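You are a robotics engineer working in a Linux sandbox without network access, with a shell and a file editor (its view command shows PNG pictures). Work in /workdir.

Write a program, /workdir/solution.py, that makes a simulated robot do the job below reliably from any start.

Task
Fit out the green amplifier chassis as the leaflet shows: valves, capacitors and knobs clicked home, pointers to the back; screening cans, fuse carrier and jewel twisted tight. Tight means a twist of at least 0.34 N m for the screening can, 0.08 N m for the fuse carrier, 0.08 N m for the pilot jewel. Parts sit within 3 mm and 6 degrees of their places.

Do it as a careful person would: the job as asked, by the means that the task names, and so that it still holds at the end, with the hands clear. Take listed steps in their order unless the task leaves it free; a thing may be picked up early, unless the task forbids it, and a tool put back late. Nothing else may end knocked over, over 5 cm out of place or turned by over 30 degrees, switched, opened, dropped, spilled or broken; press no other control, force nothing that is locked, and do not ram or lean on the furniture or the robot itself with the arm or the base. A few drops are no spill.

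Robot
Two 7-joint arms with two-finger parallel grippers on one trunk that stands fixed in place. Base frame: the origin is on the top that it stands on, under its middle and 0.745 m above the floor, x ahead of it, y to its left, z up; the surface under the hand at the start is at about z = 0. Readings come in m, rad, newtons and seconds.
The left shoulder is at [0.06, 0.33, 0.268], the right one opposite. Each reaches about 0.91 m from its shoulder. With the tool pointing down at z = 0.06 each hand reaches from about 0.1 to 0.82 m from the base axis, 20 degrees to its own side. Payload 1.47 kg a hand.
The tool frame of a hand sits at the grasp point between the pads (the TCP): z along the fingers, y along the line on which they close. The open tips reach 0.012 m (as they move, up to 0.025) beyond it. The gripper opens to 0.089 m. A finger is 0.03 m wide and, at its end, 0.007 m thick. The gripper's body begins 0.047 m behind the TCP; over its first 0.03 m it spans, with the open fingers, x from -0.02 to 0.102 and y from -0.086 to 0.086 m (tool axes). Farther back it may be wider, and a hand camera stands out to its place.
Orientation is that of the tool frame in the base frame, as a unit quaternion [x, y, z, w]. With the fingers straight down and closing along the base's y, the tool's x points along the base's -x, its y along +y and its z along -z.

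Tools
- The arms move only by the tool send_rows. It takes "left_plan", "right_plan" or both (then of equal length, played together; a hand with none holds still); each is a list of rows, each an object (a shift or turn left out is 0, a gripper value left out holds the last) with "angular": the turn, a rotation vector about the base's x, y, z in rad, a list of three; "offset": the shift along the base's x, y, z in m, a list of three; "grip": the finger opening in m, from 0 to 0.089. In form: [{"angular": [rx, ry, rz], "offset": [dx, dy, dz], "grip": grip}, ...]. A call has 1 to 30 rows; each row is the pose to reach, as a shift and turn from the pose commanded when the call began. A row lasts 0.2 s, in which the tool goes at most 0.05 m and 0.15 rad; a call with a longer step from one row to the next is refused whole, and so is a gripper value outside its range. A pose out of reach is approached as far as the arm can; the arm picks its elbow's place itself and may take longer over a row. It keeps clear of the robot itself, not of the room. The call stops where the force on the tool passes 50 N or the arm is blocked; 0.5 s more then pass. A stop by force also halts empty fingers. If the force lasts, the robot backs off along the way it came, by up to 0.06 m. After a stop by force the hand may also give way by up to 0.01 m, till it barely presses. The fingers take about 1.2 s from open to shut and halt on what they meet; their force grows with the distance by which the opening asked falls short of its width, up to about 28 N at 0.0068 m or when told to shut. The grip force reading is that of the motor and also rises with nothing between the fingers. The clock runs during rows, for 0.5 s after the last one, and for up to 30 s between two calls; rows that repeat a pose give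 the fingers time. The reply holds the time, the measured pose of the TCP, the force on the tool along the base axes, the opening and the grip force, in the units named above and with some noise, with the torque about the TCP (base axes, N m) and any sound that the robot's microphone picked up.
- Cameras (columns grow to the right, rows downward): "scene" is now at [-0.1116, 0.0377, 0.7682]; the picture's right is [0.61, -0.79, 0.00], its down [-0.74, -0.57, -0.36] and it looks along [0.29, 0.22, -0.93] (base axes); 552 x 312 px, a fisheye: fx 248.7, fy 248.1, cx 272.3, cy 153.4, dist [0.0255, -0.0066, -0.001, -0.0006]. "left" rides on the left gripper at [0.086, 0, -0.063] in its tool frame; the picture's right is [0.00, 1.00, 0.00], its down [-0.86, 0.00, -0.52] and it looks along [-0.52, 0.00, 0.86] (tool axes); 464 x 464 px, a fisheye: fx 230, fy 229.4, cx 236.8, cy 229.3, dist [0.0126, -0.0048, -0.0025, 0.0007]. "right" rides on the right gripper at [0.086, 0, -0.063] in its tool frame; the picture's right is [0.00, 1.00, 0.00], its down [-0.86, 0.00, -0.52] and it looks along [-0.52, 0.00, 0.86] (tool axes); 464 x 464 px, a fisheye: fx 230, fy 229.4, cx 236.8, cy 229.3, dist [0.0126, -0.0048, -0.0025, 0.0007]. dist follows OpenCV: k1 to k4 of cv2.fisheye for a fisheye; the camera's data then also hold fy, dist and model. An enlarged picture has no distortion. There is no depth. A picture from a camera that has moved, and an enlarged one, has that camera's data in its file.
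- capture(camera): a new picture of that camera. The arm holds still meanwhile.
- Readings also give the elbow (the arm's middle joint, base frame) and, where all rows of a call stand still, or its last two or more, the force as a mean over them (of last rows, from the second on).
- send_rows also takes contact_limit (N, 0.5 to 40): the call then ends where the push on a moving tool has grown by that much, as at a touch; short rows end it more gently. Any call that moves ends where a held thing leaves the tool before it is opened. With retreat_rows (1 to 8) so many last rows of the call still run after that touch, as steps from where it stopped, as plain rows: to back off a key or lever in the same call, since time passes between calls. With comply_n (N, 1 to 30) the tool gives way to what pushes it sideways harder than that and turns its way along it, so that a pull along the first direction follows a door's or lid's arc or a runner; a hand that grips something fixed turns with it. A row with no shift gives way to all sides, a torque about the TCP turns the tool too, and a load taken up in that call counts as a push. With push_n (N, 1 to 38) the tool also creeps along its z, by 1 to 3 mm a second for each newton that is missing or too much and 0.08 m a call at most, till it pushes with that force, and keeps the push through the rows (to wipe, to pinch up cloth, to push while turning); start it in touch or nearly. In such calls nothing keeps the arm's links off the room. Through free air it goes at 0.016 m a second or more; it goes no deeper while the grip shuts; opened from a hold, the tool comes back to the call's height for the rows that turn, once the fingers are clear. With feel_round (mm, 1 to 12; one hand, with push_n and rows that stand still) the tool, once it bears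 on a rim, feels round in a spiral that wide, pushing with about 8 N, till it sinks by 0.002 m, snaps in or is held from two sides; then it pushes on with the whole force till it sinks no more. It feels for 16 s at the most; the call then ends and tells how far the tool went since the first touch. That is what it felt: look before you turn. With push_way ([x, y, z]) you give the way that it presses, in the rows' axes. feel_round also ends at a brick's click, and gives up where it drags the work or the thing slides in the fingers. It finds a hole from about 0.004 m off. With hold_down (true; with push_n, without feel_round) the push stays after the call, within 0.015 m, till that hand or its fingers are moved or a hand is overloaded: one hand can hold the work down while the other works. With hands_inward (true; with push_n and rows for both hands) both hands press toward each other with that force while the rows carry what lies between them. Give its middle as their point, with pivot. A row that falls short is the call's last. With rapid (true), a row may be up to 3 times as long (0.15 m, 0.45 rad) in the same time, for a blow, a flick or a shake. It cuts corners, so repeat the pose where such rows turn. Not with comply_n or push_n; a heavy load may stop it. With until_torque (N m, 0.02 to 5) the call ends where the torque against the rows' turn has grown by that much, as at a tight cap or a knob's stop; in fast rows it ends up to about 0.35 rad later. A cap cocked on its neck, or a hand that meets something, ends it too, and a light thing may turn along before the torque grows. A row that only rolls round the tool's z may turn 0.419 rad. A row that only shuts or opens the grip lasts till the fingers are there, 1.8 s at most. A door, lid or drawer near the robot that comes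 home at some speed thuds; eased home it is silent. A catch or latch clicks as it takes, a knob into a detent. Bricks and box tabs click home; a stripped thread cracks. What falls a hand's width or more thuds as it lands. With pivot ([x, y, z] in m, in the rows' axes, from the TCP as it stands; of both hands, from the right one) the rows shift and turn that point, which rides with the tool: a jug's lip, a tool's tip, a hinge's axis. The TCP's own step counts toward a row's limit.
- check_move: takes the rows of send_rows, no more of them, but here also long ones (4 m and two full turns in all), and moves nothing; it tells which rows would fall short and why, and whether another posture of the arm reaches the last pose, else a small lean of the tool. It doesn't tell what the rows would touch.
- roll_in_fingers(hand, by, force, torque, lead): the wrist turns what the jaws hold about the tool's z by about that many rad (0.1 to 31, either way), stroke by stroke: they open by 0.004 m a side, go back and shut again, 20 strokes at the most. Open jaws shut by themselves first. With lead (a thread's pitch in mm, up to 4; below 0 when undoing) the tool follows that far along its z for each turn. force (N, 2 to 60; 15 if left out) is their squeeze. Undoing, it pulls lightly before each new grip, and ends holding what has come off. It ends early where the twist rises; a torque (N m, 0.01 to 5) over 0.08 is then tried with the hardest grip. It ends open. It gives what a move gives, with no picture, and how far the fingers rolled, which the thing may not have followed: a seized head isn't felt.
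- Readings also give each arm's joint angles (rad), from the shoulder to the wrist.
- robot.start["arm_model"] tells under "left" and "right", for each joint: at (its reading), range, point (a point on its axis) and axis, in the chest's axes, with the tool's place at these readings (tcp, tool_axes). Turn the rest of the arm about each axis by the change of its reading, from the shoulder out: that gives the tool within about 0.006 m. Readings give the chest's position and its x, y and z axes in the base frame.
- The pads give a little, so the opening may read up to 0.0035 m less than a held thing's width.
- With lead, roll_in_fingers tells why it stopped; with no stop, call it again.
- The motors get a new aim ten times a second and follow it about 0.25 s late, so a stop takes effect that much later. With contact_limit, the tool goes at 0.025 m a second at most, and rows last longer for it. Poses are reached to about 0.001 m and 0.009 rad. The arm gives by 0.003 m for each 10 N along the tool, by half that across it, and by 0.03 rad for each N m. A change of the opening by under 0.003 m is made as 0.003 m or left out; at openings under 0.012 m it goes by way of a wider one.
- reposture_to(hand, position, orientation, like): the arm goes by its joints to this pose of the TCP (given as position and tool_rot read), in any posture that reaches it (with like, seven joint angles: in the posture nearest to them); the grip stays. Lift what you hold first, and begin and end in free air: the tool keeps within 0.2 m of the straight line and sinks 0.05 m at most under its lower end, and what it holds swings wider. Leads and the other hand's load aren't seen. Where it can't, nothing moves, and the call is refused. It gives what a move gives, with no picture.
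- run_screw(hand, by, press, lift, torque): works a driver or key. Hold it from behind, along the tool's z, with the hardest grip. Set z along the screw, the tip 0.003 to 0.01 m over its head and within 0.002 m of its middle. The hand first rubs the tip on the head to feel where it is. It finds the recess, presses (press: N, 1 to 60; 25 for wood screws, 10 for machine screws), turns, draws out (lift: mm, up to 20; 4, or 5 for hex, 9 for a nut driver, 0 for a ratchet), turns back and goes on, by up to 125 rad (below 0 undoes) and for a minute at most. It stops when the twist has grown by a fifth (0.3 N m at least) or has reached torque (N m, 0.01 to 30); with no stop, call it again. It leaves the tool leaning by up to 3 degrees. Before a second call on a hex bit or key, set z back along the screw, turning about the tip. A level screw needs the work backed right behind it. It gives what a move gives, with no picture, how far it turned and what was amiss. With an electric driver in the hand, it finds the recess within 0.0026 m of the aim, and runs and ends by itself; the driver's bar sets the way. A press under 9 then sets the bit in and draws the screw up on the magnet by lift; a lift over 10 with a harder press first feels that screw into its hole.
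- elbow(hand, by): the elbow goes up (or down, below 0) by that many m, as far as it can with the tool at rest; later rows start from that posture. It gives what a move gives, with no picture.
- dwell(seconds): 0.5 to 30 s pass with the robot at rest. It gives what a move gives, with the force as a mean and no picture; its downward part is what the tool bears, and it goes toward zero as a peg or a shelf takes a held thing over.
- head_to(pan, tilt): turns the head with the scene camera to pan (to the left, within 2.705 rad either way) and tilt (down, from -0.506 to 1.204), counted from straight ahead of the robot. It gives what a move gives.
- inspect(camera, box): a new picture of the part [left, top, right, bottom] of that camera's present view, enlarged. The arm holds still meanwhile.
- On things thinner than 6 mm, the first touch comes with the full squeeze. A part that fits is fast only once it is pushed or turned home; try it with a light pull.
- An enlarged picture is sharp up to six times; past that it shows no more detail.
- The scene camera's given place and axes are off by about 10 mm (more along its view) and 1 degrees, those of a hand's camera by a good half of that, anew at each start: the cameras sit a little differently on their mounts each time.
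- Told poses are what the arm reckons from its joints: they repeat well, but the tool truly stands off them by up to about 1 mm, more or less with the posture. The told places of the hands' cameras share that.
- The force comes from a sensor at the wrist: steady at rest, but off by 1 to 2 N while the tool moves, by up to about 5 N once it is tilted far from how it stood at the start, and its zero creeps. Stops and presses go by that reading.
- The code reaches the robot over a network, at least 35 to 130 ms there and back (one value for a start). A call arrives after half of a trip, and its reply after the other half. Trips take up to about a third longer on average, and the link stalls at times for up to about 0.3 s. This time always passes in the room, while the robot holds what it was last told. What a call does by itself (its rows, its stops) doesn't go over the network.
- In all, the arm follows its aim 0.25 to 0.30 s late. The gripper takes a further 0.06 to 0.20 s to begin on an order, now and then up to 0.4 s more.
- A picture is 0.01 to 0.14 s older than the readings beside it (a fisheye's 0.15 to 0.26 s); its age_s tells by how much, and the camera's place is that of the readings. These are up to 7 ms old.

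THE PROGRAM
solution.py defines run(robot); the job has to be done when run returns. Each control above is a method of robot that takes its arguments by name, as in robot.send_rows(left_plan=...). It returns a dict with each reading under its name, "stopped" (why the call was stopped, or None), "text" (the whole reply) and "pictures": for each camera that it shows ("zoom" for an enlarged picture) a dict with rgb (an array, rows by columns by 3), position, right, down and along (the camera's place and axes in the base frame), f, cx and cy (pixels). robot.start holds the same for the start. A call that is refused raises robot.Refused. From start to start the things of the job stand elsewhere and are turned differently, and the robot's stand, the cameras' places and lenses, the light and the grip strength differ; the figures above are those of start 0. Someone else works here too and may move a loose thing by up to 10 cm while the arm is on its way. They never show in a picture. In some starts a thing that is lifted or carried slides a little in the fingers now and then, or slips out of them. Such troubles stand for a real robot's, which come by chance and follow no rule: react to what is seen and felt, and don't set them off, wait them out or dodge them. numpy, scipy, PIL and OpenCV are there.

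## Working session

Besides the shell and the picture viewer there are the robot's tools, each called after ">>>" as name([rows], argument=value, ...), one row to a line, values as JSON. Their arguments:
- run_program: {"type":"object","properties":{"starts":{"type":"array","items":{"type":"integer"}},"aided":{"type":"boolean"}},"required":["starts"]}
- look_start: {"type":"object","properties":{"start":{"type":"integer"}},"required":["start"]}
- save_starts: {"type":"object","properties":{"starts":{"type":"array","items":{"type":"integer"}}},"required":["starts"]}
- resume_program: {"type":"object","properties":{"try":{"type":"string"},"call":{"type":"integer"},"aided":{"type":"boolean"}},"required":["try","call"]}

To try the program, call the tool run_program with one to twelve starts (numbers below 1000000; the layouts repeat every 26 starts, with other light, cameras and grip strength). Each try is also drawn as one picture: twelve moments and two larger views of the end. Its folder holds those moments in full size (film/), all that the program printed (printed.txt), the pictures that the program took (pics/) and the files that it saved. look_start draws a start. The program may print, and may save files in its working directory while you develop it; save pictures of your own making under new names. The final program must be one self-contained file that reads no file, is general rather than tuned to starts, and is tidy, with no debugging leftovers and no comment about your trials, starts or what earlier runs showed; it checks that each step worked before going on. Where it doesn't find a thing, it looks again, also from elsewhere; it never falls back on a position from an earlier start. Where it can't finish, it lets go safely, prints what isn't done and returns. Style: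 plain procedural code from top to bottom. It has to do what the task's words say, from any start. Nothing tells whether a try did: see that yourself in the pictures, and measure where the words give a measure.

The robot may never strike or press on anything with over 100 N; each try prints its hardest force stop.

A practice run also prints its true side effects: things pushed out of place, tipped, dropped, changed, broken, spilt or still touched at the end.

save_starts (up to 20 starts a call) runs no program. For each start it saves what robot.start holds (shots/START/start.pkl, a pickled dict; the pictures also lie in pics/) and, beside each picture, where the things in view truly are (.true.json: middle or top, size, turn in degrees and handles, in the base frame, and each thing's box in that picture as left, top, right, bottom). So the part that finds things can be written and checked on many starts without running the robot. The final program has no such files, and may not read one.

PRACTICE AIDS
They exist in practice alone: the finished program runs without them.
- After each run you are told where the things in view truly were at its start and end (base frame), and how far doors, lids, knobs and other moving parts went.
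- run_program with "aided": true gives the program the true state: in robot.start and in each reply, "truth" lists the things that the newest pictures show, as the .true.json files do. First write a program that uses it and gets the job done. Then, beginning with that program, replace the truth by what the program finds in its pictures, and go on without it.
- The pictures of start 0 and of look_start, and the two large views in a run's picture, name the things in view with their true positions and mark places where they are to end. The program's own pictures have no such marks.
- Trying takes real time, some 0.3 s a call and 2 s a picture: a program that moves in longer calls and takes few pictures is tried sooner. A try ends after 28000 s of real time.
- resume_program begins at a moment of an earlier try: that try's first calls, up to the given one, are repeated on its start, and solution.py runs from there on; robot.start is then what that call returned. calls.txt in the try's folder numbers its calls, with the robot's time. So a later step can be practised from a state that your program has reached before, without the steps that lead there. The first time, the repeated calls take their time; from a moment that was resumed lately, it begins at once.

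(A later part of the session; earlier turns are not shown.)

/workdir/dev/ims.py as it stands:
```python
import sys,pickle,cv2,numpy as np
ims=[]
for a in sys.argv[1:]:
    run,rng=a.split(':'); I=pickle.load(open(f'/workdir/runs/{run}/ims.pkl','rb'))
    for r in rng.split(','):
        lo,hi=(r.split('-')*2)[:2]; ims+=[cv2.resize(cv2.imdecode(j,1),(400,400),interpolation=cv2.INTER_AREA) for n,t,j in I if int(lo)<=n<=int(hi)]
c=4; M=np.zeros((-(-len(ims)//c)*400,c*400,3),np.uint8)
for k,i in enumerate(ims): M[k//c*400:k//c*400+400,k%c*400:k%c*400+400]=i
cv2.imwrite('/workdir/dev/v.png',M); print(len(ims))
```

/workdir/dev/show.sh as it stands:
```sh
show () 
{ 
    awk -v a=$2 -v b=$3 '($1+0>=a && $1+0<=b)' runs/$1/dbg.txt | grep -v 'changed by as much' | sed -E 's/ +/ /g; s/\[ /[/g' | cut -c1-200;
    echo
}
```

>>> run_program(starts=[102,112,113,114,115,116,117,118,119,120,121,122], aided=true)

```text
start 102: the program ran to its end; ended at 1254 s after 737 calls; force stops 0; side effects: none; picture: runs/038_start102/film.png
truly, at the start (base frame, m): brown-footed valve middle [0.672, 0.531, 0.028], turned -109.0 degrees; black-footed valve middle [0.456, 0.545, 0.016], turned 163.0 degrees; black-footed valve middle [0.412, 0.402, 0.028], turned 117.0 degrees; small glass valve middle [0.66, 0.361, 0.049], turned -135.0 degrees; screening can middle [0.422, -0.048, 0.015], turned 105.0 degrees; small glass valve middle [0.61, 0.411, 0.049], turned -135.0 degrees; screening can middle [0.234, -0.081, 0.026], turned -164.0 degrees; small glass valve middle [0.561, 0.46, 0.049], turned -135.0 degrees; screening can middle [0.193, 0.276, 0.015], turned -25.0 degrees; tall can capacitor middle [0.906, 0.413, 0.018], turned 167.0 degrees; tall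 can capacitor middle [0.75, 0.311, 0.017], turned -45.0 degrees; pointer knob middle [0.284, -0.038, 0.023], turned -44.0 degrees; pointer knob middle [0.203, 0.03, 0.023], turned -165.0 degrees; pointer knob middle [0.181, -0.034, 0.023], turned 46.0 degrees; pointer knob middle [0.257, 0.228, 0.023], turned 145.0 degrees; fuse carrier middle [0.024, 0.205, 0.012], turned 130.0 degrees
truly, at the end (base frame, m): brown-footed valve middle [0.54, 0.345, 0.109], turned 78.0 degrees; black-footed valve middle [0.462, 0.267, 0.109], turned -64.0 degrees; black-footed valve middle [0.501, 0.306, 0.109], turned 102.0 degrees; small glass valve middle [0.358, 0.163, 0.098], turned -90.0 degrees; screening can middle [0.358, 0.163, 0.099], turned 17.0 degrees; screening can middle [0.423, 0.228, 0.099], turned 153.0 degrees; screening can middle [0.39, 0.195, 0.099], turned 138.0 degrees; tall can capacitor middle [0.518, 0.238, 0.098], turned 150.0 degrees; tall can capacitor middle [0.479, 0.199, 0.098], turned 88.0 degrees; pointer knob middle [0.324, 0.201, 0.076], turned -135.0 degrees; pointer knob middle [0.357, 0.235, 0.076], turned -134.0 degrees; pointer knob middle [0.391, 0.269, 0.076], turned -135.0 degrees; pointer knob middle [0.425, 0.303, 0.076], turned -135.0 degrees; fuse carrier middle [0.503, 0.385, 0.081], turned -21.0 degrees; pilot jewel middle [0.464, 0.345, 0.078], turned 105.0 degrees
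All parts are fitted.

start 112: the program ran to its end; ended at 1320 s after 764 calls; force stops 0; side effects: none; picture: runs/038_start112/film.png
truly, at the start (base frame, m): brown-footed valve middle [0.741, 0.455, 0.028], turned 50.0 degrees; black-footed valve middle [0.5, 0.552, 0.022], turned 84.0 degrees; black-footed valve middle [0.372, 0.481, 0.016], turned -17.0 degrees; small glass valve middle [0.66, 0.361, 0.049], turned -135.0 degrees; screening can middle [0.424, -0.008, 0.015], turned -27.0 degrees; small glass valve middle [0.61, 0.411, 0.049], turned -135.0 degrees; screening can middle [0.296, 0.097, 0.047], turned -135.0 degrees; small glass valve middle [0.561, 0.46, 0.049], turned -135.0 degrees; screening can middle [0.153, 0.233, 0.015], turned 139.0 degrees; tall can capacitor middle [0.676, 0.516, 0.03], turned -129.0 degrees; tall can capacitor middle [0.872, 0.594, 0.018], turned 67.0 degrees; pointer knob middle [0.327, 0.049, 0.023], turned 40.0 degrees; pointer knob middle [0.322, -0.004, 0.023], turned -131.0 degrees; pointer knob middle [0.181, 0.026, 0.023], turned -39.0 degrees; pointer knob middle [0.124, 0.177, 0.011], turned 108.0 degrees; fuse carrier middle [0.105, 0.09, 0.024], turned 73.0 degrees
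truly, at the end (base frame, m): brown-footed valve middle [0.54, 0.344, 0.109], turned 118.0 degrees; black-footed valve middle [0.501, 0.306, 0.109], turned 89.0 degrees; black-footed valve middle [0.462, 0.267, 0.109], turned -146.0 degrees; screening can middle [0.39, 0.195, 0.099], turned -149.0 degrees; screening can middle [0.423, 0.228, 0.099], turned -117.0 degrees; small glass valve middle [0.358, 0.163, 0.098], turned -135.0 degrees; screening can middle [0.358, 0.163, 0.099], turned 119.0 degrees; tall can capacitor middle [0.479, 0.199, 0.098], turned -90.0 degrees; tall can capacitor middle [0.518, 0.238, 0.098], turned -9.0 degrees; pointer knob middle [0.324, 0.201, 0.076], turned -135.0 degrees; pointer knob middle [0.358, 0.235, 0.076], turned -135.0 degrees; pointer knob middle [0.425, 0.303, 0.076], turned -135.0 degrees; pointer knob middle [0.392, 0.269, 0.076], turned -135.0 degrees; fuse carrier middle [0.504, 0.385, 0.081], turned 122.0 degrees; pilot jewel middle [0.464, 0.345, 0.078], turned -165.0 degrees
All parts are fitted.

start 113: the program ran to its end; ended at 1373 s after 798 calls; force stops 0; side effects: none; picture: runs/038_start113/film.png
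truly, at the start (base frame, m): brown-footed valve middle [0.8, 0.465, 0.028], turned 39.0 degrees; black-footed valve middle [0.46, 0.457, 0.028], turned 112.0 degrees; black-footed valve middle [0.412, 0.395, 0.027], turned 26.0 degrees; small glass valve middle [0.66, 0.361, 0.049], turned -135.0 degrees; screening can middle [0.532, 0.12, 0.021], turned 7.0 degrees; small glass valve middle [0.61, 0.411, 0.049], turned -135.0 degrees; screening can middle [0.224, 0.107, 0.027], turned 127.0 degrees; small glass valve middle [0.561, 0.46, 0.049], turned -135.0 degrees; screening can middle [0.298, 0.31, 0.026], turned -63.0 degrees; tall can capacitor middle [0.8, 0.324, 0.017], turned 112.0 degrees; tall can capacitor middle [0.733, 0.328, 0.025], turned -87.0 degrees; pointer knob middle [0.348, -0.09, 0.009], turned -53.0 degrees; pointer knob middle [0.258, -0.107, 0.023], turned -114.0 degrees; pointer knob middle [0.361, 0.003, 0.023], turned 127.0 degrees; pointer knob middle [0.123, 0.112, 0.023], turned 147.0 degrees; fuse carrier middle [0.212, 0.157, 0.024], turned 90.0 degrees
truly, at the end (base frame, m): brown-footed valve middle [0.54, 0.345, 0.109], turned 100.0 degrees; black-footed valve middle [0.462, 0.267, 0.109], turned 109.0 degrees; black-footed valve middle [0.501, 0.306, 0.109], turned 103.0 degrees; screening can middle [0.423, 0.228, 0.099], turned 7.0 degrees; screening can middle [0.358, 0.162, 0.099], turned 117.0 degrees; small glass valve middle [0.358, 0.162, 0.098], turned -120.0 degrees; screening can middle [0.39, 0.195, 0.099], turned 160.0 degrees; tall can capacitor middle [0.518, 0.238, 0.098], turned 110.0 degrees; tall can capacitor middle [0.479, 0.199, 0.098], turned -118.0 degrees; pointer knob middle [0.425, 0.303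, 0.076], turned -135.0 degrees; pointer knob middle [0.357, 0.235, 0.076], turned -135.0 degrees; pointer knob middle [0.324, 0.201, 0.076], turned -134.0 degrees; pointer knob middle [0.391, 0.269, 0.076], turned -135.0 degrees; fuse carrier middle [0.503, 0.385, 0.081], turned 145.0 degrees; pilot jewel middle [0.464, 0.345, 0.078], turned 149.0 degrees
All parts are fitted.

start 114: the program ran to its end; ended at 1815 s after 1155 calls; force stops 0; side effects: none; picture: runs/038_start114/film.png
truly, at the start (base frame, m): brown-footed valve middle [0.844, 0.254, 0.016], turned -43.0 degrees; black-footed valve middle [0.658, 0.459, 0.06], turned -135.0 degrees; black-footed valve middle [0.504, 0.644, 0.016], turned -101.0 degrees; small glass valve middle [0.66, 0.361, 0.049], turned -135.0 degrees; screening can middle [0.563, 0.152, 0.021], turned -85.0 degrees; small glass valve middle [0.61, 0.411, 0.049], turned -135.0 degrees; screening can middle [0.423, -0.023, 0.015], turned -8.0 degrees; small glass valve middle [0.561, 0.46, 0.049], turned -135.0 degrees; screening can middle [0.106, 0.182, 0.015], turned 6.0 degrees; tall can capacitor middle [0.766, 0.454, 0.03], turned -176.0 degrees; tall can capacitor middle [0.683, 0.54, 0.047], turned -135.0 degrees; pointer knob middle [0.316, 0.088, 0.023], turned -134.0 degrees; pointer knob middle [0.224, -0.04, 0.023], turned 53.0 degrees; pointer knob middle [0.165, -0.049, 0.009], turned 165.0 degrees; pointer knob middle [0.327, 0.32, 0.023], turned 88.0 degrees; fuse carrier middle [0.126, 0.059, 0.024], turned -32.0 degrees
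truly, at the end (base frame, m): brown-footed valve middle [0.539, 0.345, 0.109], turned -74.0 degrees; black-footed valve middle [0.464, 0.266, 0.11], turned -121.0 degrees; black-footed valve middle [0.501, 0.307, 0.11], turned 92.0 degrees; small glass valve middle [0.358, 0.163, 0.098], turned -75.0 degrees; screening can middle [0.423, 0.228, 0.099], turned -54.0 degrees; screening can middle [0.358, 0.163, 0.099], turned -48.0 degrees; screening can middle [0.39, 0.195, 0.099], turned 137.0 degrees; tall can capacitor middle [0.479, 0.199, 0.098], turned -91.0 degrees; tall can capacitor middle [0.518, 0.238, 0.098], turned -58.0 degrees; pointer knob middle [0.323, 0.201, 0.076], turned -135.0 degrees; pointer knob middle [0.357, 0.235, 0.076], turned -135.0 degrees; pointer knob middle [0.425, 0.303, 0.076], turned -135.0 degrees; pointer knob middle [0.391, 0.269, 0.076], turned -135.0 degrees; fuse carrier middle [0.503, 0.385, 0.081], turned 115.0 degrees; pilot jewel middle [0.464, 0.345, 0.078], turned 109.0 degrees
All parts are fitted.

start 115: the program ran to its end; ended at 1327 s after 813 calls; force stops 0; side effects: none; picture: runs/038_start115/film.png
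truly, at the start (base frame, m): brown-footed valve middle [0.827, 0.438, 0.025], turned -79.0 degrees; black-footed valve middle [0.429, 0.395, 0.028], turned 101.0 degrees; black-footed valve middle [0.533, 0.586, 0.022], turned 86.0 degrees; small glass valve middle [0.66, 0.361, 0.049], turned -135.0 degrees; screening can middle [0.486, 0.055, 0.015], turned -68.0 degrees; small glass valve middle [0.61, 0.411, 0.049], turned -135.0 degrees; screening can middle [0.178, -0.078, 0.014], turned -128.0 degrees; small glass valve middle [0.561, 0.46, 0.049], turned -135.0 degrees; screening can middle [0.215, 0.164, 0.027], turned -73.0 degrees; tall can capacitor middle [0.771, 0.292, 0.017], turned 74.0 degrees; tall can capacitor middle [0.736, 0.488, 0.03], turned -33.0 degrees; pointer knob middle [0.304, 0.04, 0.023], turned 81.0 degrees; pointer knob middle [0.226, 0.098, 0.023], turned 70.0 degrees; pointer knob middle [0.229, -0.104, 0.011], turned 28.0 degrees; pointer knob middle [0.238, 0.291, 0.011], turned 58.0 degrees; fuse carrier middle [0.14, 0.091, 0.024], turned 48.0 degrees
truly, at the end (base frame, m): brown-footed valve middle [0.54, 0.344, 0.109], turned 111.0 degrees; black-footed valve middle [0.501, 0.305, 0.109], turned 114.0 degrees; black-footed valve middle [0.462, 0.266, 0.109], turned 56.0 degrees; small glass valve middle [0.358, 0.163, 0.098], turned -72.0 degrees; screening can middle [0.423, 0.228, 0.099], turned 155.0 degrees; screening can middle [0.358, 0.163, 0.099], turned 104.0 degrees; screening can middle [0.39, 0.195, 0.099], turned 121.0 degrees; tall can capacitor middle [0.479, 0.199, 0.098], turned -124.0 degrees; tall can capacitor middle [0.518, 0.238, 0.098], turned -96.0 degrees; pointer knob middle [0.323,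 0.201, 0.076], turned -134.0 degrees; pointer knob middle [0.357, 0.235, 0.076], turned -135.0 degrees; pointer knob middle [0.425, 0.303, 0.076], turned -135.0 degrees; pointer knob middle [0.391, 0.269, 0.076], turned -135.0 degrees; fuse carrier middle [0.504, 0.385, 0.081], turned 179.0 degrees; pilot jewel middle [0.464, 0.345, 0.078], turned 77.0 degrees
The can slipped out of the fingers.
All parts are fitted.

start 116: the program ran to its end; ended at 1526 s after 925 calls; force stops 0; side effects: none; picture: runs/038_start116/film.png
truly, at the start (base frame, m): brown-footed valve middle [0.791, 0.3, 0.016], turned 112.0 degrees; black-footed valve middle [0.537, 0.579, 0.024], turned 93.0 degrees; black-footed valve middle [0.448, 0.418, 0.028], turned 115.0 degrees; small glass valve middle [0.66, 0.361, 0.049], turned -135.0 degrees; screening can middle [0.38, 0.017, 0.026], turned 174.0 degrees; small glass valve middle [0.61, 0.411, 0.049], turned -135.0 degrees; screening can middle [0.145, 0.009, 0.027], turned -131.0 degrees; small glass valve middle [0.561, 0.46, 0.049], turned -135.0 degrees; screening can middle [0.085, 0.169, 0.015], turned 117.0 degrees; tall can capacitor middle [0.742, 0.446, 0.029], turned -139.0 degrees; tall can capacitor middle [0.683, 0.54, 0.047], turned -135.0 degrees; pointer knob middle [0.296, 0.124, 0.023], turned 35.0 degrees; pointer knob middle [0.338, 0.094, 0.023], turned 113.0 degrees; pointer knob middle [0.256, 0.089, 0.023], turned -107.0 degrees; pointer knob middle [0.269, 0.328, 0.011], turned -85.0 degrees; fuse carrier middle [0.173, 0.192, 0.024], turned 148.0 degrees
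truly, at the end (base frame, m): brown-footed valve middle [0.539, 0.345, 0.109], turned -166.0 degrees; black-footed valve middle [0.462, 0.267, 0.109], turned 114.0 degrees; black-footed valve middle [0.501, 0.306, 0.109], turned 121.0 degrees; screening can middle [0.423, 0.228, 0.099], turned 126.0 degrees; screening can middle [0.358, 0.162, 0.099], turned 105.0 degrees; screening can middle [0.391, 0.195, 0.099], turned 19.0 degrees; tall can capacitor middle [0.479, 0.199, 0.098], turned -106.0 degrees; tall can capacitor middle [0.518, 0.238, 0.098], turned -133.0 degrees; pointer knob middle [0.425, 0.303, 0.076], turned -135.0 degrees; pointer knob middle [0.324, 0.201, 0.076], turned -135.0 degrees; pointer knob middle [0.358, 0.235, 0.076], turned -135.0 degrees; pointer knob middle [0.391, 0.269, 0.076], turned -134.0 degrees; fuse carrier middle [0.503, 0.385, 0.081], turned 124.0 degrees; pilot jewel middle [0.464, 0.345, 0.078], turned -151.0 degrees
The knob slipped out of the fingers.
The footed valve slipped out of the fingers.
All parts are fitted.

start 117: the program ran to its end; ended at 1276 s after 731 calls; force stops 0; side effects: none; picture: runs/038_start117/film.png
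truly, at the start (base frame, m): brown-footed valve middle [0.782, 0.446, 0.028], turned 101.0 degrees; black-footed valve middle [0.402, 0.556, 0.016], turned 80.0 degrees; black-footed valve middle [0.495, 0.478, 0.028], turned 163.0 degrees; small glass valve middle [0.66, 0.361, 0.049], turned -135.0 degrees; screening can middle [0.359, 0.03, 0.027], turned -78.0 degrees; small glass valve middle [0.61, 0.411, 0.049], turned -135.0 degrees; screening can middle [0.281, 0.017, 0.027], turned -170.0 degrees; small glass valve middle [0.561, 0.46, 0.049], turned -135.0 degrees; screening can middle [0.094, 0.172, 0.015], turned -40.0 degrees; tall can capacitor middle [0.713, 0.341, 0.029], turned 141.0 degrees; tall can capacitor middle [0.72, 0.537, 0.029], turned -173.0 degrees; pointer knob middle [0.183, -0.04, 0.023], turned 103.0 degrees; pointer knob middle [0.376, -0.047, 0.009], turned -36.0 degrees; pointer knob middle [0.277, -0.054, 0.023], turned -106.0 degrees; pointer knob middle [0.212, 0.287, 0.011], turned 26.0 degrees; fuse carrier middle [0.11, 0.125, 0.024], turned -112.0 degrees
truly, at the end (base frame, m): brown-footed valve middle [0.54, 0.344, 0.109], turned 108.0 degrees; black-footed valve middle [0.462, 0.267, 0.109], turned 77.0 degrees; black-footed valve middle [0.501, 0.305, 0.109], turned 104.0 degrees; screening can middle [0.358, 0.163, 0.099], turned 160.0 degrees; small glass valve middle [0.358, 0.163, 0.098], turned -104.0 degrees; screening can middle [0.39, 0.195, 0.099], turned 102.0 degrees; screening can middle [0.423, 0.228, 0.099], turned 151.0 degrees; tall can capacitor middle [0.479, 0.199, 0.098], turned -82.0 degrees; tall can capacitor middle [0.518, 0.238, 0.098], turned -93.0 degrees; pointer knob middle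 [0.324, 0.201, 0.076], turned -135.0 degrees; pointer knob middle [0.425, 0.303, 0.076], turned -135.0 degrees; pointer knob middle [0.357, 0.235, 0.076], turned -135.0 degrees; pointer knob middle [0.391, 0.269, 0.076], turned -135.0 degrees; fuse carrier middle [0.504, 0.385, 0.081], turned -101.0 degrees; pilot jewel middle [0.464, 0.345, 0.078], turned 78.0 degrees
All parts are fitted.

start 118: the program ran to its end; ended at 2612 s after 1691 calls; force stops 0; side effects: none; picture: runs/038_start118/film.png
truly, at the start (base frame, m): brown-footed valve middle [0.893, 0.545, 0.016], turned 36.0 degrees; black-footed valve middle [0.433, 0.524, 0.015], turned 176.0 degrees; black-footed valve middle [0.384, 0.473, 0.015], turned 180.0 degrees; small glass valve middle [0.66, 0.361, 0.049], turned -135.0 degrees; screening can middle [0.465, 0.091, 0.027], turned 90.0 degrees; small glass valve middle [0.61, 0.411, 0.049], turned -135.0 degrees; screening can middle [0.424, 0.015, 0.022], turned 27.0 degrees; small glass valve middle [0.561, 0.46, 0.049], turned -135.0 degrees; screening can middle [0.289, 0.287, 0.026], turned -94.0 degrees; tall can capacitor middle [0.748, 0.381, 0.03], turned 138.0 degrees; tall can capacitor middle [0.733, 0.501, 0.03], turned -104.0 degrees; pointer knob middle [0.164, -0.013, 0.023], turned -165.0 degrees; pointer knob middle [0.253, -0.046, 0.023], turned 4.0 degrees; pointer knob middle [0.302, 0.099, 0.023], turned 13.0 degrees; pointer knob middle [0.081, 0.147, 0.009], turned 136.0 degrees; fuse carrier middle [0.131, 0.215, 0.012], turned 55.0 degrees
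truly, at the end (base frame, m): brown-footed valve middle [0.54, 0.345, 0.109], turned 6.0 degrees; black-footed valve middle [0.501, 0.306, 0.109], turned 137.0 degrees; black-footed valve middle [0.462, 0.267, 0.109], turned 139.0 degrees; screening can middle [0.39, 0.195, 0.099], turned 177.0 degrees; screening can middle [0.423, 0.228, 0.099], turned -102.0 degrees; screening can middle [0.358, 0.163, 0.099], turned 166.0 degrees; tall can capacitor middle [0.479, 0.199, 0.098], turned -108.0 degrees; tall can capacitor middle [0.518, 0.238, 0.098], turned 161.0 degrees; pointer knob middle [0.324, 0.201, 0.076], turned -135.0 degrees; pointer knob middle [0.392, 0.269, 0.076], turned -135.0 degrees; pointer knob middle [0.358, 0.235, 0.076], turned -135.0 degrees; pointer knob middle [0.425, 0.303, 0.076], turned -135.0 degrees; fuse carrier middle [0.504, 0.385, 0.081], turned 174.0 degrees; pilot jewel middle [0.464, 0.345, 0.078], turned -161.0 degrees
The knob slipped out of the fingers.
All parts are fitted.

start 119: the program ran to its end; ended at 1496 s after 837 calls; force stops 0; side effects: none; picture: runs/038_start119/film.png
truly, at the start (base frame, m): brown-footed valve middle [0.708, 0.409, 0.06], turned -135.0 degrees; black-footed valve middle [0.512, 0.511, 0.028], turned 115.0 degrees; black-footed valve middle [0.44, 0.453, 0.028], turned 113.0 degrees; small glass valve middle [0.66, 0.361, 0.049], turned -135.0 degrees; screening can middle [0.481, 0.074, 0.021], turned -89.0 degrees; small glass valve middle [0.61, 0.411, 0.049], turned -135.0 degrees; screening can middle [0.255, -0.08, 0.026], turned 103.0 degrees; small glass valve middle [0.561, 0.46, 0.049], turned -135.0 degrees; screening can middle [0.078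, 0.233, 0.014], turned -26.0 degrees; tall can capacitor middle [0.815, 0.486, 0.025], turned 83.0 degrees; tall can capacitor middle [0.721, 0.5, 0.03], turned -136.0 degrees; pointer knob middle [0.383, -0.066, 0.009], turned -59.0 degrees; pointer knob middle [0.157, -0.043, 0.009], turned -64.0 degrees; pointer knob middle [0.183, -0.063, 0.011], turned -142.0 degrees; pointer knob middle [0.212, 0.188, 0.023], turned -8.0 degrees; fuse carrier middle [0.158, 0.105, 0.024], turned 174.0 degrees
truly, at the end (base frame, m): brown-footed valve middle [0.54, 0.344, 0.109], turned -165.0 degrees; black-footed valve middle [0.462, 0.267, 0.109], turned 110.0 degrees; black-footed valve middle [0.501, 0.305, 0.109], turned 80.0 degrees; screening can middle [0.423, 0.228, 0.099], turned 2.0 degrees; screening can middle [0.39, 0.195, 0.099], turned 117.0 degrees; small glass valve middle [0.358, 0.163, 0.098], turned -75.0 degrees; screening can middle [0.358, 0.163, 0.099], turned -120.0 degrees; tall can capacitor middle [0.479, 0.199, 0.098], turned -100.0 degrees; tall can capacitor middle [0.518, 0.238, 0.098], turned -95.0 degrees; pointer knob middle [0.392, 0.269, 0.076], turned -135.0 degrees; pointer knob middle [0.426, 0.303, 0.076], turned -135.0 degrees; pointer knob middle [0.358, 0.235, 0.076], turned -135.0 degrees; pointer knob middle [0.324, 0.201, 0.076], turned -135.0 degrees; fuse carrier middle [0.504, 0.384, 0.081], turned 104.0 degrees; pilot jewel middle [0.464, 0.345, 0.078], turned -122.0 degrees
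All parts are fitted.

start 120: the program ran to its end; ended at 1262 s after 742 calls; force stops 0; side effects: none; picture: runs/038_start120/film.png
truly, at the start (base frame, m): brown-footed valve middle [0.762, 0.289, 0.016], turned 111.0 degrees; black-footed valve middle [0.455, 0.63, 0.016], turned 84.0 degrees; black-footed valve middle [0.579, 0.582, 0.027], turned 11.0 degrees; small glass valve middle [0.66, 0.361, 0.049], turned -135.0 degrees; screening can middle [0.554, 0.153, 0.015], turned -132.0 degrees; small glass valve middle [0.61, 0.411, 0.049], turned -135.0 degrees; screening can middle [0.291, 0.125, 0.027], turned 79.0 degrees; small glass valve middle [0.561, 0.46, 0.049], turned -135.0 degrees; screening can middle [0.141, 0.022, 0.027], turned 37.0 degrees; tall can capacitor middle [0.805, 0.402, 0.025], turned -82.0 degrees; tall can capacitor middle [0.731, 0.536, 0.029], turned -162.0 degrees; pointer knob middle [0.273, -0.004, 0.023], turned -137.0 degrees; pointer knob middle [0.303, 0.059, 0.023], turned -161.0 degrees; pointer knob middle [0.266, -0.064, 0.023], turned -167.0 degrees; pointer knob middle [0.18, 0.255, 0.009], turned 80.0 degrees; fuse carrier middle [0.283, 0.247, 0.024], turned -49.0 degrees
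truly, at the end (base frame, m): brown-footed valve middle [0.54, 0.345, 0.109], turned -128.0 degrees; black-footed valve middle [0.462, 0.267, 0.109], turned -74.0 degrees; black-footed valve middle [0.501, 0.306, 0.109], turned 104.0 degrees; small glass valve middle [0.423, 0.228, 0.098], turned -105.0 degrees; screening can middle [0.423, 0.228, 0.099], turned 89.0 degrees; small glass valve middle [0.39, 0.195, 0.098], turned -120.0 degrees; screening can middle [0.39, 0.195, 0.099], turned 149.0 degrees; small glass valve middle [0.358, 0.163, 0.098], turned -92.0 degrees; screening can middle [0.358, 0.163, 0.099], turned 167.0 degrees; tall can capacitor middle [0.518, 0.238, 0.098], turned -106.0 degrees; tall can capacitor middle [0.479, 0.199, 0.098], turned -96.0 degrees; pointer knob middle [0.324, 0.201, 0.076], turned -135.0 degrees; pointer knob middle [0.357, 0.235, 0.076], turned -136.0 degrees; pointer knob middle [0.391, 0.269, 0.076], turned -135.0 degrees; pointer knob middle [0.425, 0.303, 0.076], turned -135.0 degrees; fuse carrier middle [0.504, 0.385, 0.081], turned 127.0 degrees
The can slipped out of the fingers.
All parts are fitted.

start 121: the program ran to its end; ended at 1259 s after 744 calls; force stops 0; side effects: none; picture: runs/038_start121/film.png
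truly, at the start (base frame, m): brown-footed valve middle [0.878, 0.543, 0.016], turned -121.0 degrees; black-footed valve middle [0.552, 0.592, 0.024], turned 94.0 degrees; black-footed valve middle [0.488, 0.467, 0.028], turned -61.0 degrees; small glass valve middle [0.66, 0.361, 0.049], turned -135.0 degrees; screening can middle [0.368, 0.059, 0.027], turned -165.0 degrees; small glass valve middle [0.61, 0.411, 0.049], turned -135.0 degrees; screening can middle [0.292, 0.144, 0.027], turned 10.0 degrees; small glass valve middle [0.561, 0.46, 0.049], turned -135.0 degrees; screening can middle [0.316, 0.294, 0.027], turned -21.0 degrees; tall can capacitor middle [0.743, 0.48, 0.047], turned -135.0 degrees; tall can capacitor middle [0.725, 0.538, 0.03], turned -136.0 degrees; pointer knob middle [0.267, 0.094, 0.023], turned -116.0 degrees; pointer knob middle [0.26, -0.067, 0.023], turned -36.0 degrees; pointer knob middle [0.179, -0.059, 0.011], turned -104.0 degrees; pointer knob middle [0.106, 0.103, 0.023], turned 104.0 degrees; fuse carrier middle [0.235, 0.285, 0.012], turned 108.0 degrees
truly, at the end (base frame, m): brown-footed valve middle [0.54, 0.345, 0.109], turned 87.0 degrees; black-footed valve middle [0.462, 0.267, 0.109], turned 69.0 degrees; black-footed valve middle [0.501, 0.306, 0.109], turned 103.0 degrees; screening can middle [0.358, 0.163, 0.099], turned 95.0 degrees; screening can middle [0.423, 0.228, 0.099], turned -17.0 degrees; screening can middle [0.39, 0.195, 0.099], turned -44.0 degrees; tall can capacitor middle [0.518, 0.238, 0.098], turned -47.0 degrees; tall can capacitor middle [0.479, 0.199, 0.098], turned -119.0 degrees; pointer knob middle [0.358, 0.235, 0.076], turned -135.0 degrees; pointer knob middle [0.324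, 0.201, 0.076], turned -135.0 degrees; pointer knob middle [0.426, 0.303, 0.076], turned -135.0 degrees; pointer knob middle [0.392, 0.269, 0.076], turned -135.0 degrees; fuse carrier middle [0.504, 0.385, 0.081], turned 112.0 degrees; pilot jewel middle [0.464, 0.345, 0.078], turned -8.0 degrees
All parts are fitted.

start 122: the program ran to its end; ended at 2202 s after 1514 calls; force stops 0; side effects: none; picture: runs/038_start122/film.png
truly, at the start (base frame, m): brown-footed valve middle [0.828, 0.395, 0.016], turned -61.0 degrees; black-footed valve middle [0.582, 0.555, 0.028], turned -42.0 degrees; black-footed valve middle [0.344, 0.405, 0.016], turned -64.0 degrees; small glass valve middle [0.66, 0.361, 0.049], turned -135.0 degrees; screening can middle [0.593, 0.175, 0.014], turned -54.0 degrees; small glass valve middle [0.61, 0.411, 0.049], turned -135.0 degrees; screening can middle [0.203, -0.091, 0.022], turned 173.0 degrees; small glass valve middle [0.561, 0.46, 0.049], turned -135.0 degrees; screening can middle [0.304, 0.266, 0.027], turned -87.0 degrees; tall can capacitor middle [0.731, 0.459, 0.03], turned -142.0 degrees; tall can capacitor middle [0.706, 0.545, 0.029], turned -173.0 degrees; pointer knob middle [0.263, 0.108, 0.023], turned -131.0 degrees; pointer knob middle [0.308, 0.03, 0.023], turned 72.0 degrees; pointer knob middle [0.308, -0.047, 0.023], turned 16.0 degrees; pointer knob middle [0.256, 0.175, 0.023], turned 145.0 degrees; fuse carrier middle [0.162, 0.226, 0.012], turned 41.0 degrees
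truly, at the end (base frame, m): brown-footed valve middle [0.54, 0.345, 0.109], turned -157.0 degrees; black-footed valve middle [0.501, 0.305, 0.109], turned 118.0 degrees; black-footed valve middle [0.462, 0.266, 0.109], turned 138.0 degrees; screening can middle [0.358, 0.163, 0.099], turned 24.0 degrees; screening can middle [0.423, 0.228, 0.099], turned 0.0 degrees; screening can middle [0.391, 0.195, 0.099], turned -127.0 degrees; tall can capacitor middle [0.479, 0.199, 0.098], turned -91.0 degrees; tall can capacitor middle [0.519, 0.238, 0.098], turned -92.0 degrees; pointer knob middle [0.358, 0.235, 0.076], turned -135.0 degrees; pointer knob middle [0.324, 0.201, 0.076], turned -135.0 degrees; pointer knob middle [0.392, 0.269, 0.076], turned -135.0 degrees; pointer knob middle [0.426, 0.303, 0.076], turned -135.0 degrees; fuse carrier middle [0.504, 0.385, 0.081], turned 114.0 degrees; pilot jewel middle [0.464, 0.345, 0.078], turned -142.0 degrees
All parts are fitted.
```

```bash
cd /workdir; cp dev/solution_037.py solution.py; md5sum solution.py; for s in 114 118 122; do python3 dev/odd.py 038_start$s | grep -v '^tw' | grep -v 'stroke turned' | cut -c1-150 | awk '!/travel failed [12]/' | head -62; done
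```

```text
3145fafd0667706d4f2ec11f7e086f90  solution.py
== 038_start114
219 STOCK {'knob': 4, 'jewel': 1, 'fuse': 1, 'capacitor': 2, 'small valve': 3, 'can': 3, 'footed valve': 3} unsure ['can'] cpu 130
302 knob [416 7 10] cost 2.3 -> [460 30 15] [-0.4 -0.4 0.8]
310 gripped 23.7 of 29.4 [0.1, -0.2, 3.3] off [-0.49 -0.15 0.7 ]
311 knob pick failed [-0.59 0.05 -0.3 ] [0.5, -0.5, 0.7]
318 knob [416 5 10] cost 2.2 -> [460 90 16] [-0.4 -0.4 0.8]
324 gripped 13.6 of 28.6 [-0.3, -2.4, 11.9] off [-0.47 -4.65 5.81]
325 knob pick failed [-0.27 -4.85 6.31] [1.2, -0.6, 0.7]
332 knob [414 -7 8] cost 3.6 -> [240 70 23] [-0.7 -0.7 0 ]
338 gripped 21.1 of 29.4 [-2.3, -1.6, 10.9] off [-0.4 -2.96 5.34]
339 knob pick failed [-0.1 -3.26 5.24] [0.1, -0.5, 0.8]
439 knob survey 68 tiles; leaflet True
446 x:knob [-273 22 37] x:knob [-332 -47 22] x:knob [-229 -17 37] x:knob [-202 194 10]
487 knob credit 0.25 SUSPECT
494 x:knob [16 194 10] x:knob [-3 194 10] x:knob [199 195 10] x:knob [-142 194 10] x:knob [203 214 11]
629 knob survey 71 tiles; leaflet True
636 x:knob [-358 6 23] x:knob [-229 -51 38] x:knob [-233 -36 37] x:knob [-337 -13 22] x:knob [-148 196 10] x:knob [197 195 10] x:knob [176 190 11] x:k
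697 knob credit 0.30 SUSPECT
697 knob [414 -10 10] cost 4.3 -> [240 70 23] [-0.9 -0.4 0 ]
703 gripped 23.7 of 29.6 [-0.5, -2.7, 1.2] off [-0.92 -0.7 0.47]
704 knob pick failed [-0.62 0.6 -0.63] [0.8, 0.0, 0.6]
712 knob [414 -12 10] cost 4.1 -> [240 70 23] [-0.9 0.4 0 ]
718 knob lift aside [6 0 0] room 3.5 gain 3.7
731 knob [242 68 22] cost 1.6 -> [440 30 15] [-0.5 -0 0.8]
804 fuse lift aside [4 -4 0] room 2.2 gain 3.9
== 038_start118
236 knob lift aside [0 6 0] room 0.8 gain 6.0
309 knob [338 -191 10] cost 1.7 -> [460 10 15] [-0.5 -0.2 0.8]
339 knob pick failed [-1.12 -0.43 17.5 ] [0.5, 0.3, -0.1]
350 knob [338 -191 9] cost 2.1 -> [460 10 15] [-0.5 -0.2 0.8]
351 knob SWING left dq 0.94 err 2.75 [-0.3 -0.1 -0.1]
359 gripped 25.6 of 29.4 [2.1, 1.2, 9.5] off [-0.23 -0.6 2.84]
366 knob SWING left dq 0.44 err 0.02 [-0.4 0.2 0 ] stopped (left hand): the held thing left the tool; the commanded pos
366 knob travel failed 0 5 [0.65 0.23 0.44 2.4 0.8 0.77 0.84] [0.64 0.23 0.46 2.39 0.78 0.77 0.85]
367 knob SLIPPED at [444 15 60]
374 x:knob [460 10 17]
393 knob credit 0.36 SUSPECT
486 knob survey 68 tiles; leaflet True
492 x:knob [85 -4 72] x:knob [45 -1 73] x:knob [130 -4 72] x:knob [-234 -57 37] x:knob [-229 -16 37] x:knob [-236 184 10] x:knob [-210 184 10]
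541 knob credit 0.00 SUSPECT
547 x:knob [-25 184 10] x:knob [74 -110 23] x:knob [147 184 11]
665 knob survey 63 tiles; leaflet True
672 x:knob [-312 56 37] x:knob [-229 -52 37] x:knob [-233 -37 37] x:knob [-243 184 10] x:knob [-40 184 10]
710 knob credit 0.35 SUSPECT
717 x:knob [139 188 10] x:knob [-236 -93 37] x:knob [-173 186 10]
732 knob [506 -6 13] cost 0.3 -> [460 10 13] [-0.3 -0 1 ]
739 gripped 20.9 of 28.7 [1.1, 0.5, 0.2] off [-0.46 0 0.17]
740 knob pick failed [-0.46 0 0.07] [0.8, 0.5, -0.2]
755 knob credit 0.45
762 gripped 23.0 of 12.8 [0.9, 0.3, -0.4] off [-0.49 0.66 0.05]
763 knob pick failed [-0.49 0.66 -0.05] [1.0, 0.3, -0.3]
777 knob credit 0.28
783 gripped 22.7 of 12.8 [0.8, 0.4, -0.3] off [0 0.73 -0.53]
784 knob pick failed [0 0.73 -0.53] [0.7, 0.3, -0.4]
799 knob credit 0.51
805 gripped 23.0 of 12.8 [0.7, 0.2, -0.1] off [-0.06 0.78 0.19]
806 knob pick failed [-0.06 0.88 0.19] [0.7, 0.1, -0.2]
819 knob credit 0.40
819 knob [511 -7 12] cost 0.3 -> [460 10 12] [-0.1 -0.1 1 ]
825 gripped 21.2 of 28.7 [1.6, 0.3, 0.2] off [0.13 -0.35 0.58]
826 knob pick failed [0.13 -0.35 0.58] [1.0, 0.6, -0.6]
841 knob credit 0.34
848 gripped 23.0 of 12.8 [0.6, 0.1, -0.3] off [-0.23 0.12 -0.28]
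849 knob pick failed [-0.23 0.12 -0.38] [0.6, 0.0, -0.4]
864 knob credit 0.29
870 gripped 23.0 of 12.8 [0.8, 0.0, 0.0] off [-0.52 0.05 0.43]
871 knob pick failed [-0.52 0.05 0.33] [0.8, 0.0, -0.4]
885 knob credit 0.33
891 gripped 23.0 of 12.8 [0.7, 0.2, -0.1] off [-0.14 -0.44 0.02]
892 knob pick failed [-0.14 -0.44 -0.08] [0.7, 0.2, -0.3]
908 knob credit 0.39
914 gripped 23.0 of 12.8 [1.0, 0.1, 0.1] off [-0.04 -0.21 -0.23]
915 knob pick failed [-0.04 -0.21 -0.23] [0.8, 0.3, -0.3]
930 knob credit 0.34
936 gripped 23.0 of 12.8 [0.8, 0.0, -0.3] off [-0.04 -0.19 0.39]
937 knob pick failed [-0.04 -0.09 0.39] [0.7, 0.1, -0.4]
950 knob credit 0.39
955 gripped 22.7 of 12.8 [0.9, 0.1, -0.1] off [-0.18 -0.25 0.1 ]
956 knob pick failed [-0.68 0.55 0.3 ] [0.7, 0.1, -0.2]
969 knob credit 0.41
974 gripped 22.7 of 12.8 [0.4, 0.9, 1.4] off [-0.18 0.01 0.81]
975 knob pick failed [-0.08 0.11 0.91] [0.7, 0.2, -0.5]
988 knob credit 0.45
994 gripped 23.0 of 12.8 [0.7, 0.2, 0.2] off [0.01 -1.1 0.12]
995 knob pick failed [-0.59 0.2 0.12] [0.8, 0.0, -0.3]
1008 knob credit 0.28
1013 gripped 23.0 of 12.8 [1.0, 0.0, 0.1] off [-0.53 -0.18 -0.2 ]
== 038_start122
215 gripped 73.8 of 69.5 [0.0, 0.0, 0.0] off [-0.22 0.11 0.15]
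216 knob pick failed [-0.22 0.21 0.05] [-0.1, -0.1, -0.2]
230 gripped 0.0 of 29.0 [0.2, -0.7, 0.9] off [-0.26 0.02 0.43]
231 knob pick failed [-0.16 0.22 -0.67] [0.2, -0.2, -0.5]
236 knob SWING left dq 1.06 err 0.61 [-0 -0.1 0.5]
356 fuse STOP send_rows stopped in row 2 (left hand): the arm was blocked (arm near the robot's body); the commanded po
356 fuse travel failed 0 4 [0.3 0.02 1 2.88 1.63 -1.27 -0.21] [0.5 0.75 1.37 2.82 2.11 -1.17 0.51]
357 fuse STOP send_rows stopped in row 1 (left hand): the arm was blocked (arm near the robot's body); the commanded po
405 fuse SWING left dq 0.94 err 0.59 [0.7 -0.1 -0.2]
452 capa lift aside [-4 4 0] room 4.6 gain 3.4
558 can travel failed 0 3 [0.83 0.45 0.78 2.08 -0.91 1.5 0.09] [0.86 0.59 0.91 2 -1.06 1.6 0.08]
622 can lift aside [-0 -6 0] room 1.1 gain 6.0
679 gripped 0.0 of 29.0 [0.4, 0.5, 0.5] off [-0.3 0.36 0.33]
680 can pick failed [-0.6 -0.14 -0.57] [0.0, -0.1, -0.8]
780 can survey 68 tiles; leaflet True
791 x:can [-296 394 15] x:can [-504 394 15] x:can [-565 394 15] x:can [-624 393 15] x:can [-381 393 15] x:can [577 396 15] x:can [-208 201 15] x:can [
950 can survey 68 tiles; leaflet True
961 x:can [-301 391 15] x:can [-185 175 15] x:can [-373 392 15] x:can [-655 390 15] x:can [-492 390 15] x:can [529 394 15] x:can [-432 391 15] x:can [
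1218 can travel failed 0 6 [0.46 0.96 1.49 2.04 -0.73 0.99 -0.83] [0.49 1.06 1.55 2 -0.82 1.06 -0.8 ]
1221 can travel failed 0 1 [0.46 0.96 1.49 2.04 -0.74 0.98 -0.84] [0.4 0.89 1.63 1.93 -0.58 1.14 -0.93]
1225 can travel failed 0 2 [0.55 1.1 1.44 2.02 -0.89 0.96 -0.77] [0.55 1.16 1.45 2.02 -0.96 0.99 -0.74]
1232 can travel failed 0 4 [0.46 1.07 1.56 2.02 -0.76 0.99 -0.97] [0.28 1.19 1.33 2.22 -0.58 0.48 -2.02]
1237 x:can [773 -186 15] x:can [747 350 15] x:can [773 99 14]
1245 can NO PLAN 1 1
1245 can NO PLAN 1 0
1245 can push plan can [-66 151 15] [-50 1 0] [[1.0, -0.0, 0.0], [-0.0, -1.0, 0.0], [0.0, 0.0, -1.0]]
1251 can pushed [-54 0 -1] [-0.4, 0.9, -0.1]
```

```bash
cd /workdir; cat dev/ends.py | cut -c1-220; python3 dev/ends.py 038 | cut -c1-220
```

```text
exec(open('/workdir/dev/load.py').read())
for f in sorted(glob.glob('/workdir/runs/%s*/log.pkl'%sys.argv[1])):
    L=pickle.load(open(f,'rb')); out={}
    v=L[-1]; set_bench(*v['bench'])
    for v in L[-6:]:
        for t in v['truth'] or []:
            x,y,z=in_bench(np.array(t['centre']))
            if abs(x)<160 and abs(y)<85 and 70<z<112: out[(t['name'].split()[-1][:3],round(x/10),round(y/10))]=t['tilt']
    print(f.split('/')[-2],len(out),{k:t for k,t in out.items() if t>1})
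038_start102 15 {}
038_start112 16 {}
038_start113 15 {}
038_start114 17 {('val', -2, 0): 4, ('val', -2, -1): 4, ('val', -7, -1): 2}
038_start115 15 {}
038_start116 15 {('val', 4, -1): 2}
038_start117 15 {}
038_start118 15 {}
038_start119 16 {}
038_start120 15 {}
038_start121 15 {}
038_start122 15 {}
```

```bash
cd /workdir; . dev/show.sh; show 038_start118 305 395 | cut -c1-190; python3 dev/odd.py 038_start118 | grep -v '^tw' | grep -v 'stroke turned' | cut -c1-150 | awk '!/travel failed [12]/' | tail -n +63 | head -30; python3 dev/ims.py 038_start118:380-393,738,745-761
```

```text
 305 426.2 press 6 at [32.1 -61.8 65.8] [0.3, 0.1, 6.2] 
 306 428.4 press 14 at [32.2 -61.9 65.4] [-0.8, 1.4, 15.6] 
 307 430.7 press 26 at [32. -62.1 64.6] [-5.6, 2.2, 25.9] heard: snap
 309 433.1 STEP knob (-16, -62) ref 0 cpu 140
 309 433.1 rest plan knob [338. -191. 10.] cost 1.7 -> [460. 10. 15.] [-0.5 -0.2 0.8]
 338 474.4 before knob [337. -190. 10.] sc 3707 col 2.98 sh 0.96 err [1.6 0.7 -0.1] tilt 100/100 shift [0.7 0.2 0.1]
 339 478.1 pick failed [-1.12 -0.43 17.5 ] [0.5, 0.3, -0.1]
 347 493.3 examine 0 knob [338. -191. 11.] sc 3237 col 2.94 sh 0.97 err [0.7 0.6 1.3] tilt 99/100
 350 500.9 examine 1 knob [338. -191. 9.] sc 6047 col 2.71 sh 0.94 err [0.7 0.6 -0.5] tilt 100/100
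 350 500.9 rest plan knob [338. -191. 9.] cost 2.1 -> [460. 10. 15.] [-0.5 -0.2 0.8]
 351 508.2 SWING left dq 0.94 err 2.75 [-0.3 -0.1 -0.1] 
 357 518.5 before knob [338. -191. 9.] sc 3275 col 2.97 sh 0.93 err [0.6 0.3 -0.5] tilt 100/100 shift [-0.1 -0.3 0. ]
 359 522.6 gripped 25.6 of 29.4 [2.1, 1.2, 9.5] off [-0.23 -0.6 2.84]
 366 534.5 SWING left dq 0.44 err 0.02 [-0.4 0.2 0. ] stopped (left hand): the held thing left the tool; the commanded pose is now the measured one
 366 534.5 travel failed 0 5 [0.65 0.23 0.44 2.4 0.8 0.77 0.84] [0.64 0.23 0.46 2.39 0.78 0.77 0.85]
 367 537.0 SLIPPED at [444. 15. 60.]
 371 541.2 examine 0 knob [459. 9. 17.] sc -1718 col -3.00 sh 0.17 err [46.3 23.8 -0.6] tilt 90/90
 374 544.5 examine 1 knob [461. 9. 19.] sc -3912 col -2.97 sh 0.23 err [45.5 22.1 1.4] tilt 91/90
 374 544.5 not there: knob [460. 10. 17.]
 384 554.1 examine 0 knob [505. -6. 11.] sc 1675 col 1.61 sh 0.73 err [1. 0.8 -4.5] tilt 10/90
 387 557.9 examine 1 knob [506. -5. 12.] sc 3725 col 1.91 sh 0.71 err [0.7 -0.6 -2.5] tilt 7/90
 390 562.5 examine 2 knob [505. -5. 13.] sc 5537 col 1.76 sh 0.70 err [1.4 0.2 -1.3] tilt 12/90
 393 566.6 examine 3 knob [506. -6. 13.] sc 7540 col 1.81 sh 0.70 err [0.6 -0.2 -1.8] tilt 19/90
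 393 566.6 credit 0.36 SUSPECT

1014 knob pick failed [-0.53 -0.18 -0.2 ] [1.0, -0.1, -0.3]
1027 knob credit 0.35
1033 gripped 22.7 of 12.8 [0.6, 0.1, -0.5] off [0.09 -0.57 -0.29]
1034 knob pick failed [0.09 -0.57 -0.29] [0.7, 0.2, -0.6]
1048 knob credit 0.29
1054 gripped 22.7 of 12.8 [0.6, 0.3, -0.4] off [-0.29 0.26 -0.64]
1055 knob pick failed [-0.29 0.36 -0.74] [0.6, 0.3, -0.8]
1070 knob credit 0.24
1076 gripped 23.0 of 12.8 [0.6, 0.1, -0.7] off [-0.04 0.39 -0.45]
1077 knob pick failed [-0.04 0.39 -0.45] [0.7, 0.2, -0.7]
1091 knob credit 0.44
1097 gripped 22.7 of 12.8 [0.8, 0.1, -0.5] off [0.2 0.62 -0.19]
1098 knob pick failed [0.2 0.62 -0.19] [0.8, 0.1, -0.6]
1113 knob credit 0.33
1120 gripped 23.0 of 12.8 [0.9, 0.4, -0.6] off [0.13 0.29 -0.59]
1121 knob pick failed [0.13 0.29 -0.59] [0.8, 0.4, -0.7]
1136 knob credit 0.28
1137 knob travel failed 0 no way [1.58 -0.48 -0.32 2.77 0.27 0.39 -2.66] [0.98 0.87 1.11 1.72 -1.03 1.72 -0.26]
1137 knob [526 1 16] cost 0.9 -> [360 70 25] [0.2 -0.2 1 ]
1167 knob credit 0.58
1167 knob [359 81 24] cost 1.0 -> [460 10 15] [-0.4 -0.2 0.9]
1177 knob [360 81 24] cost 1.1 -> [460 10 15] [-0.2 -0.4 0.9]
8
```

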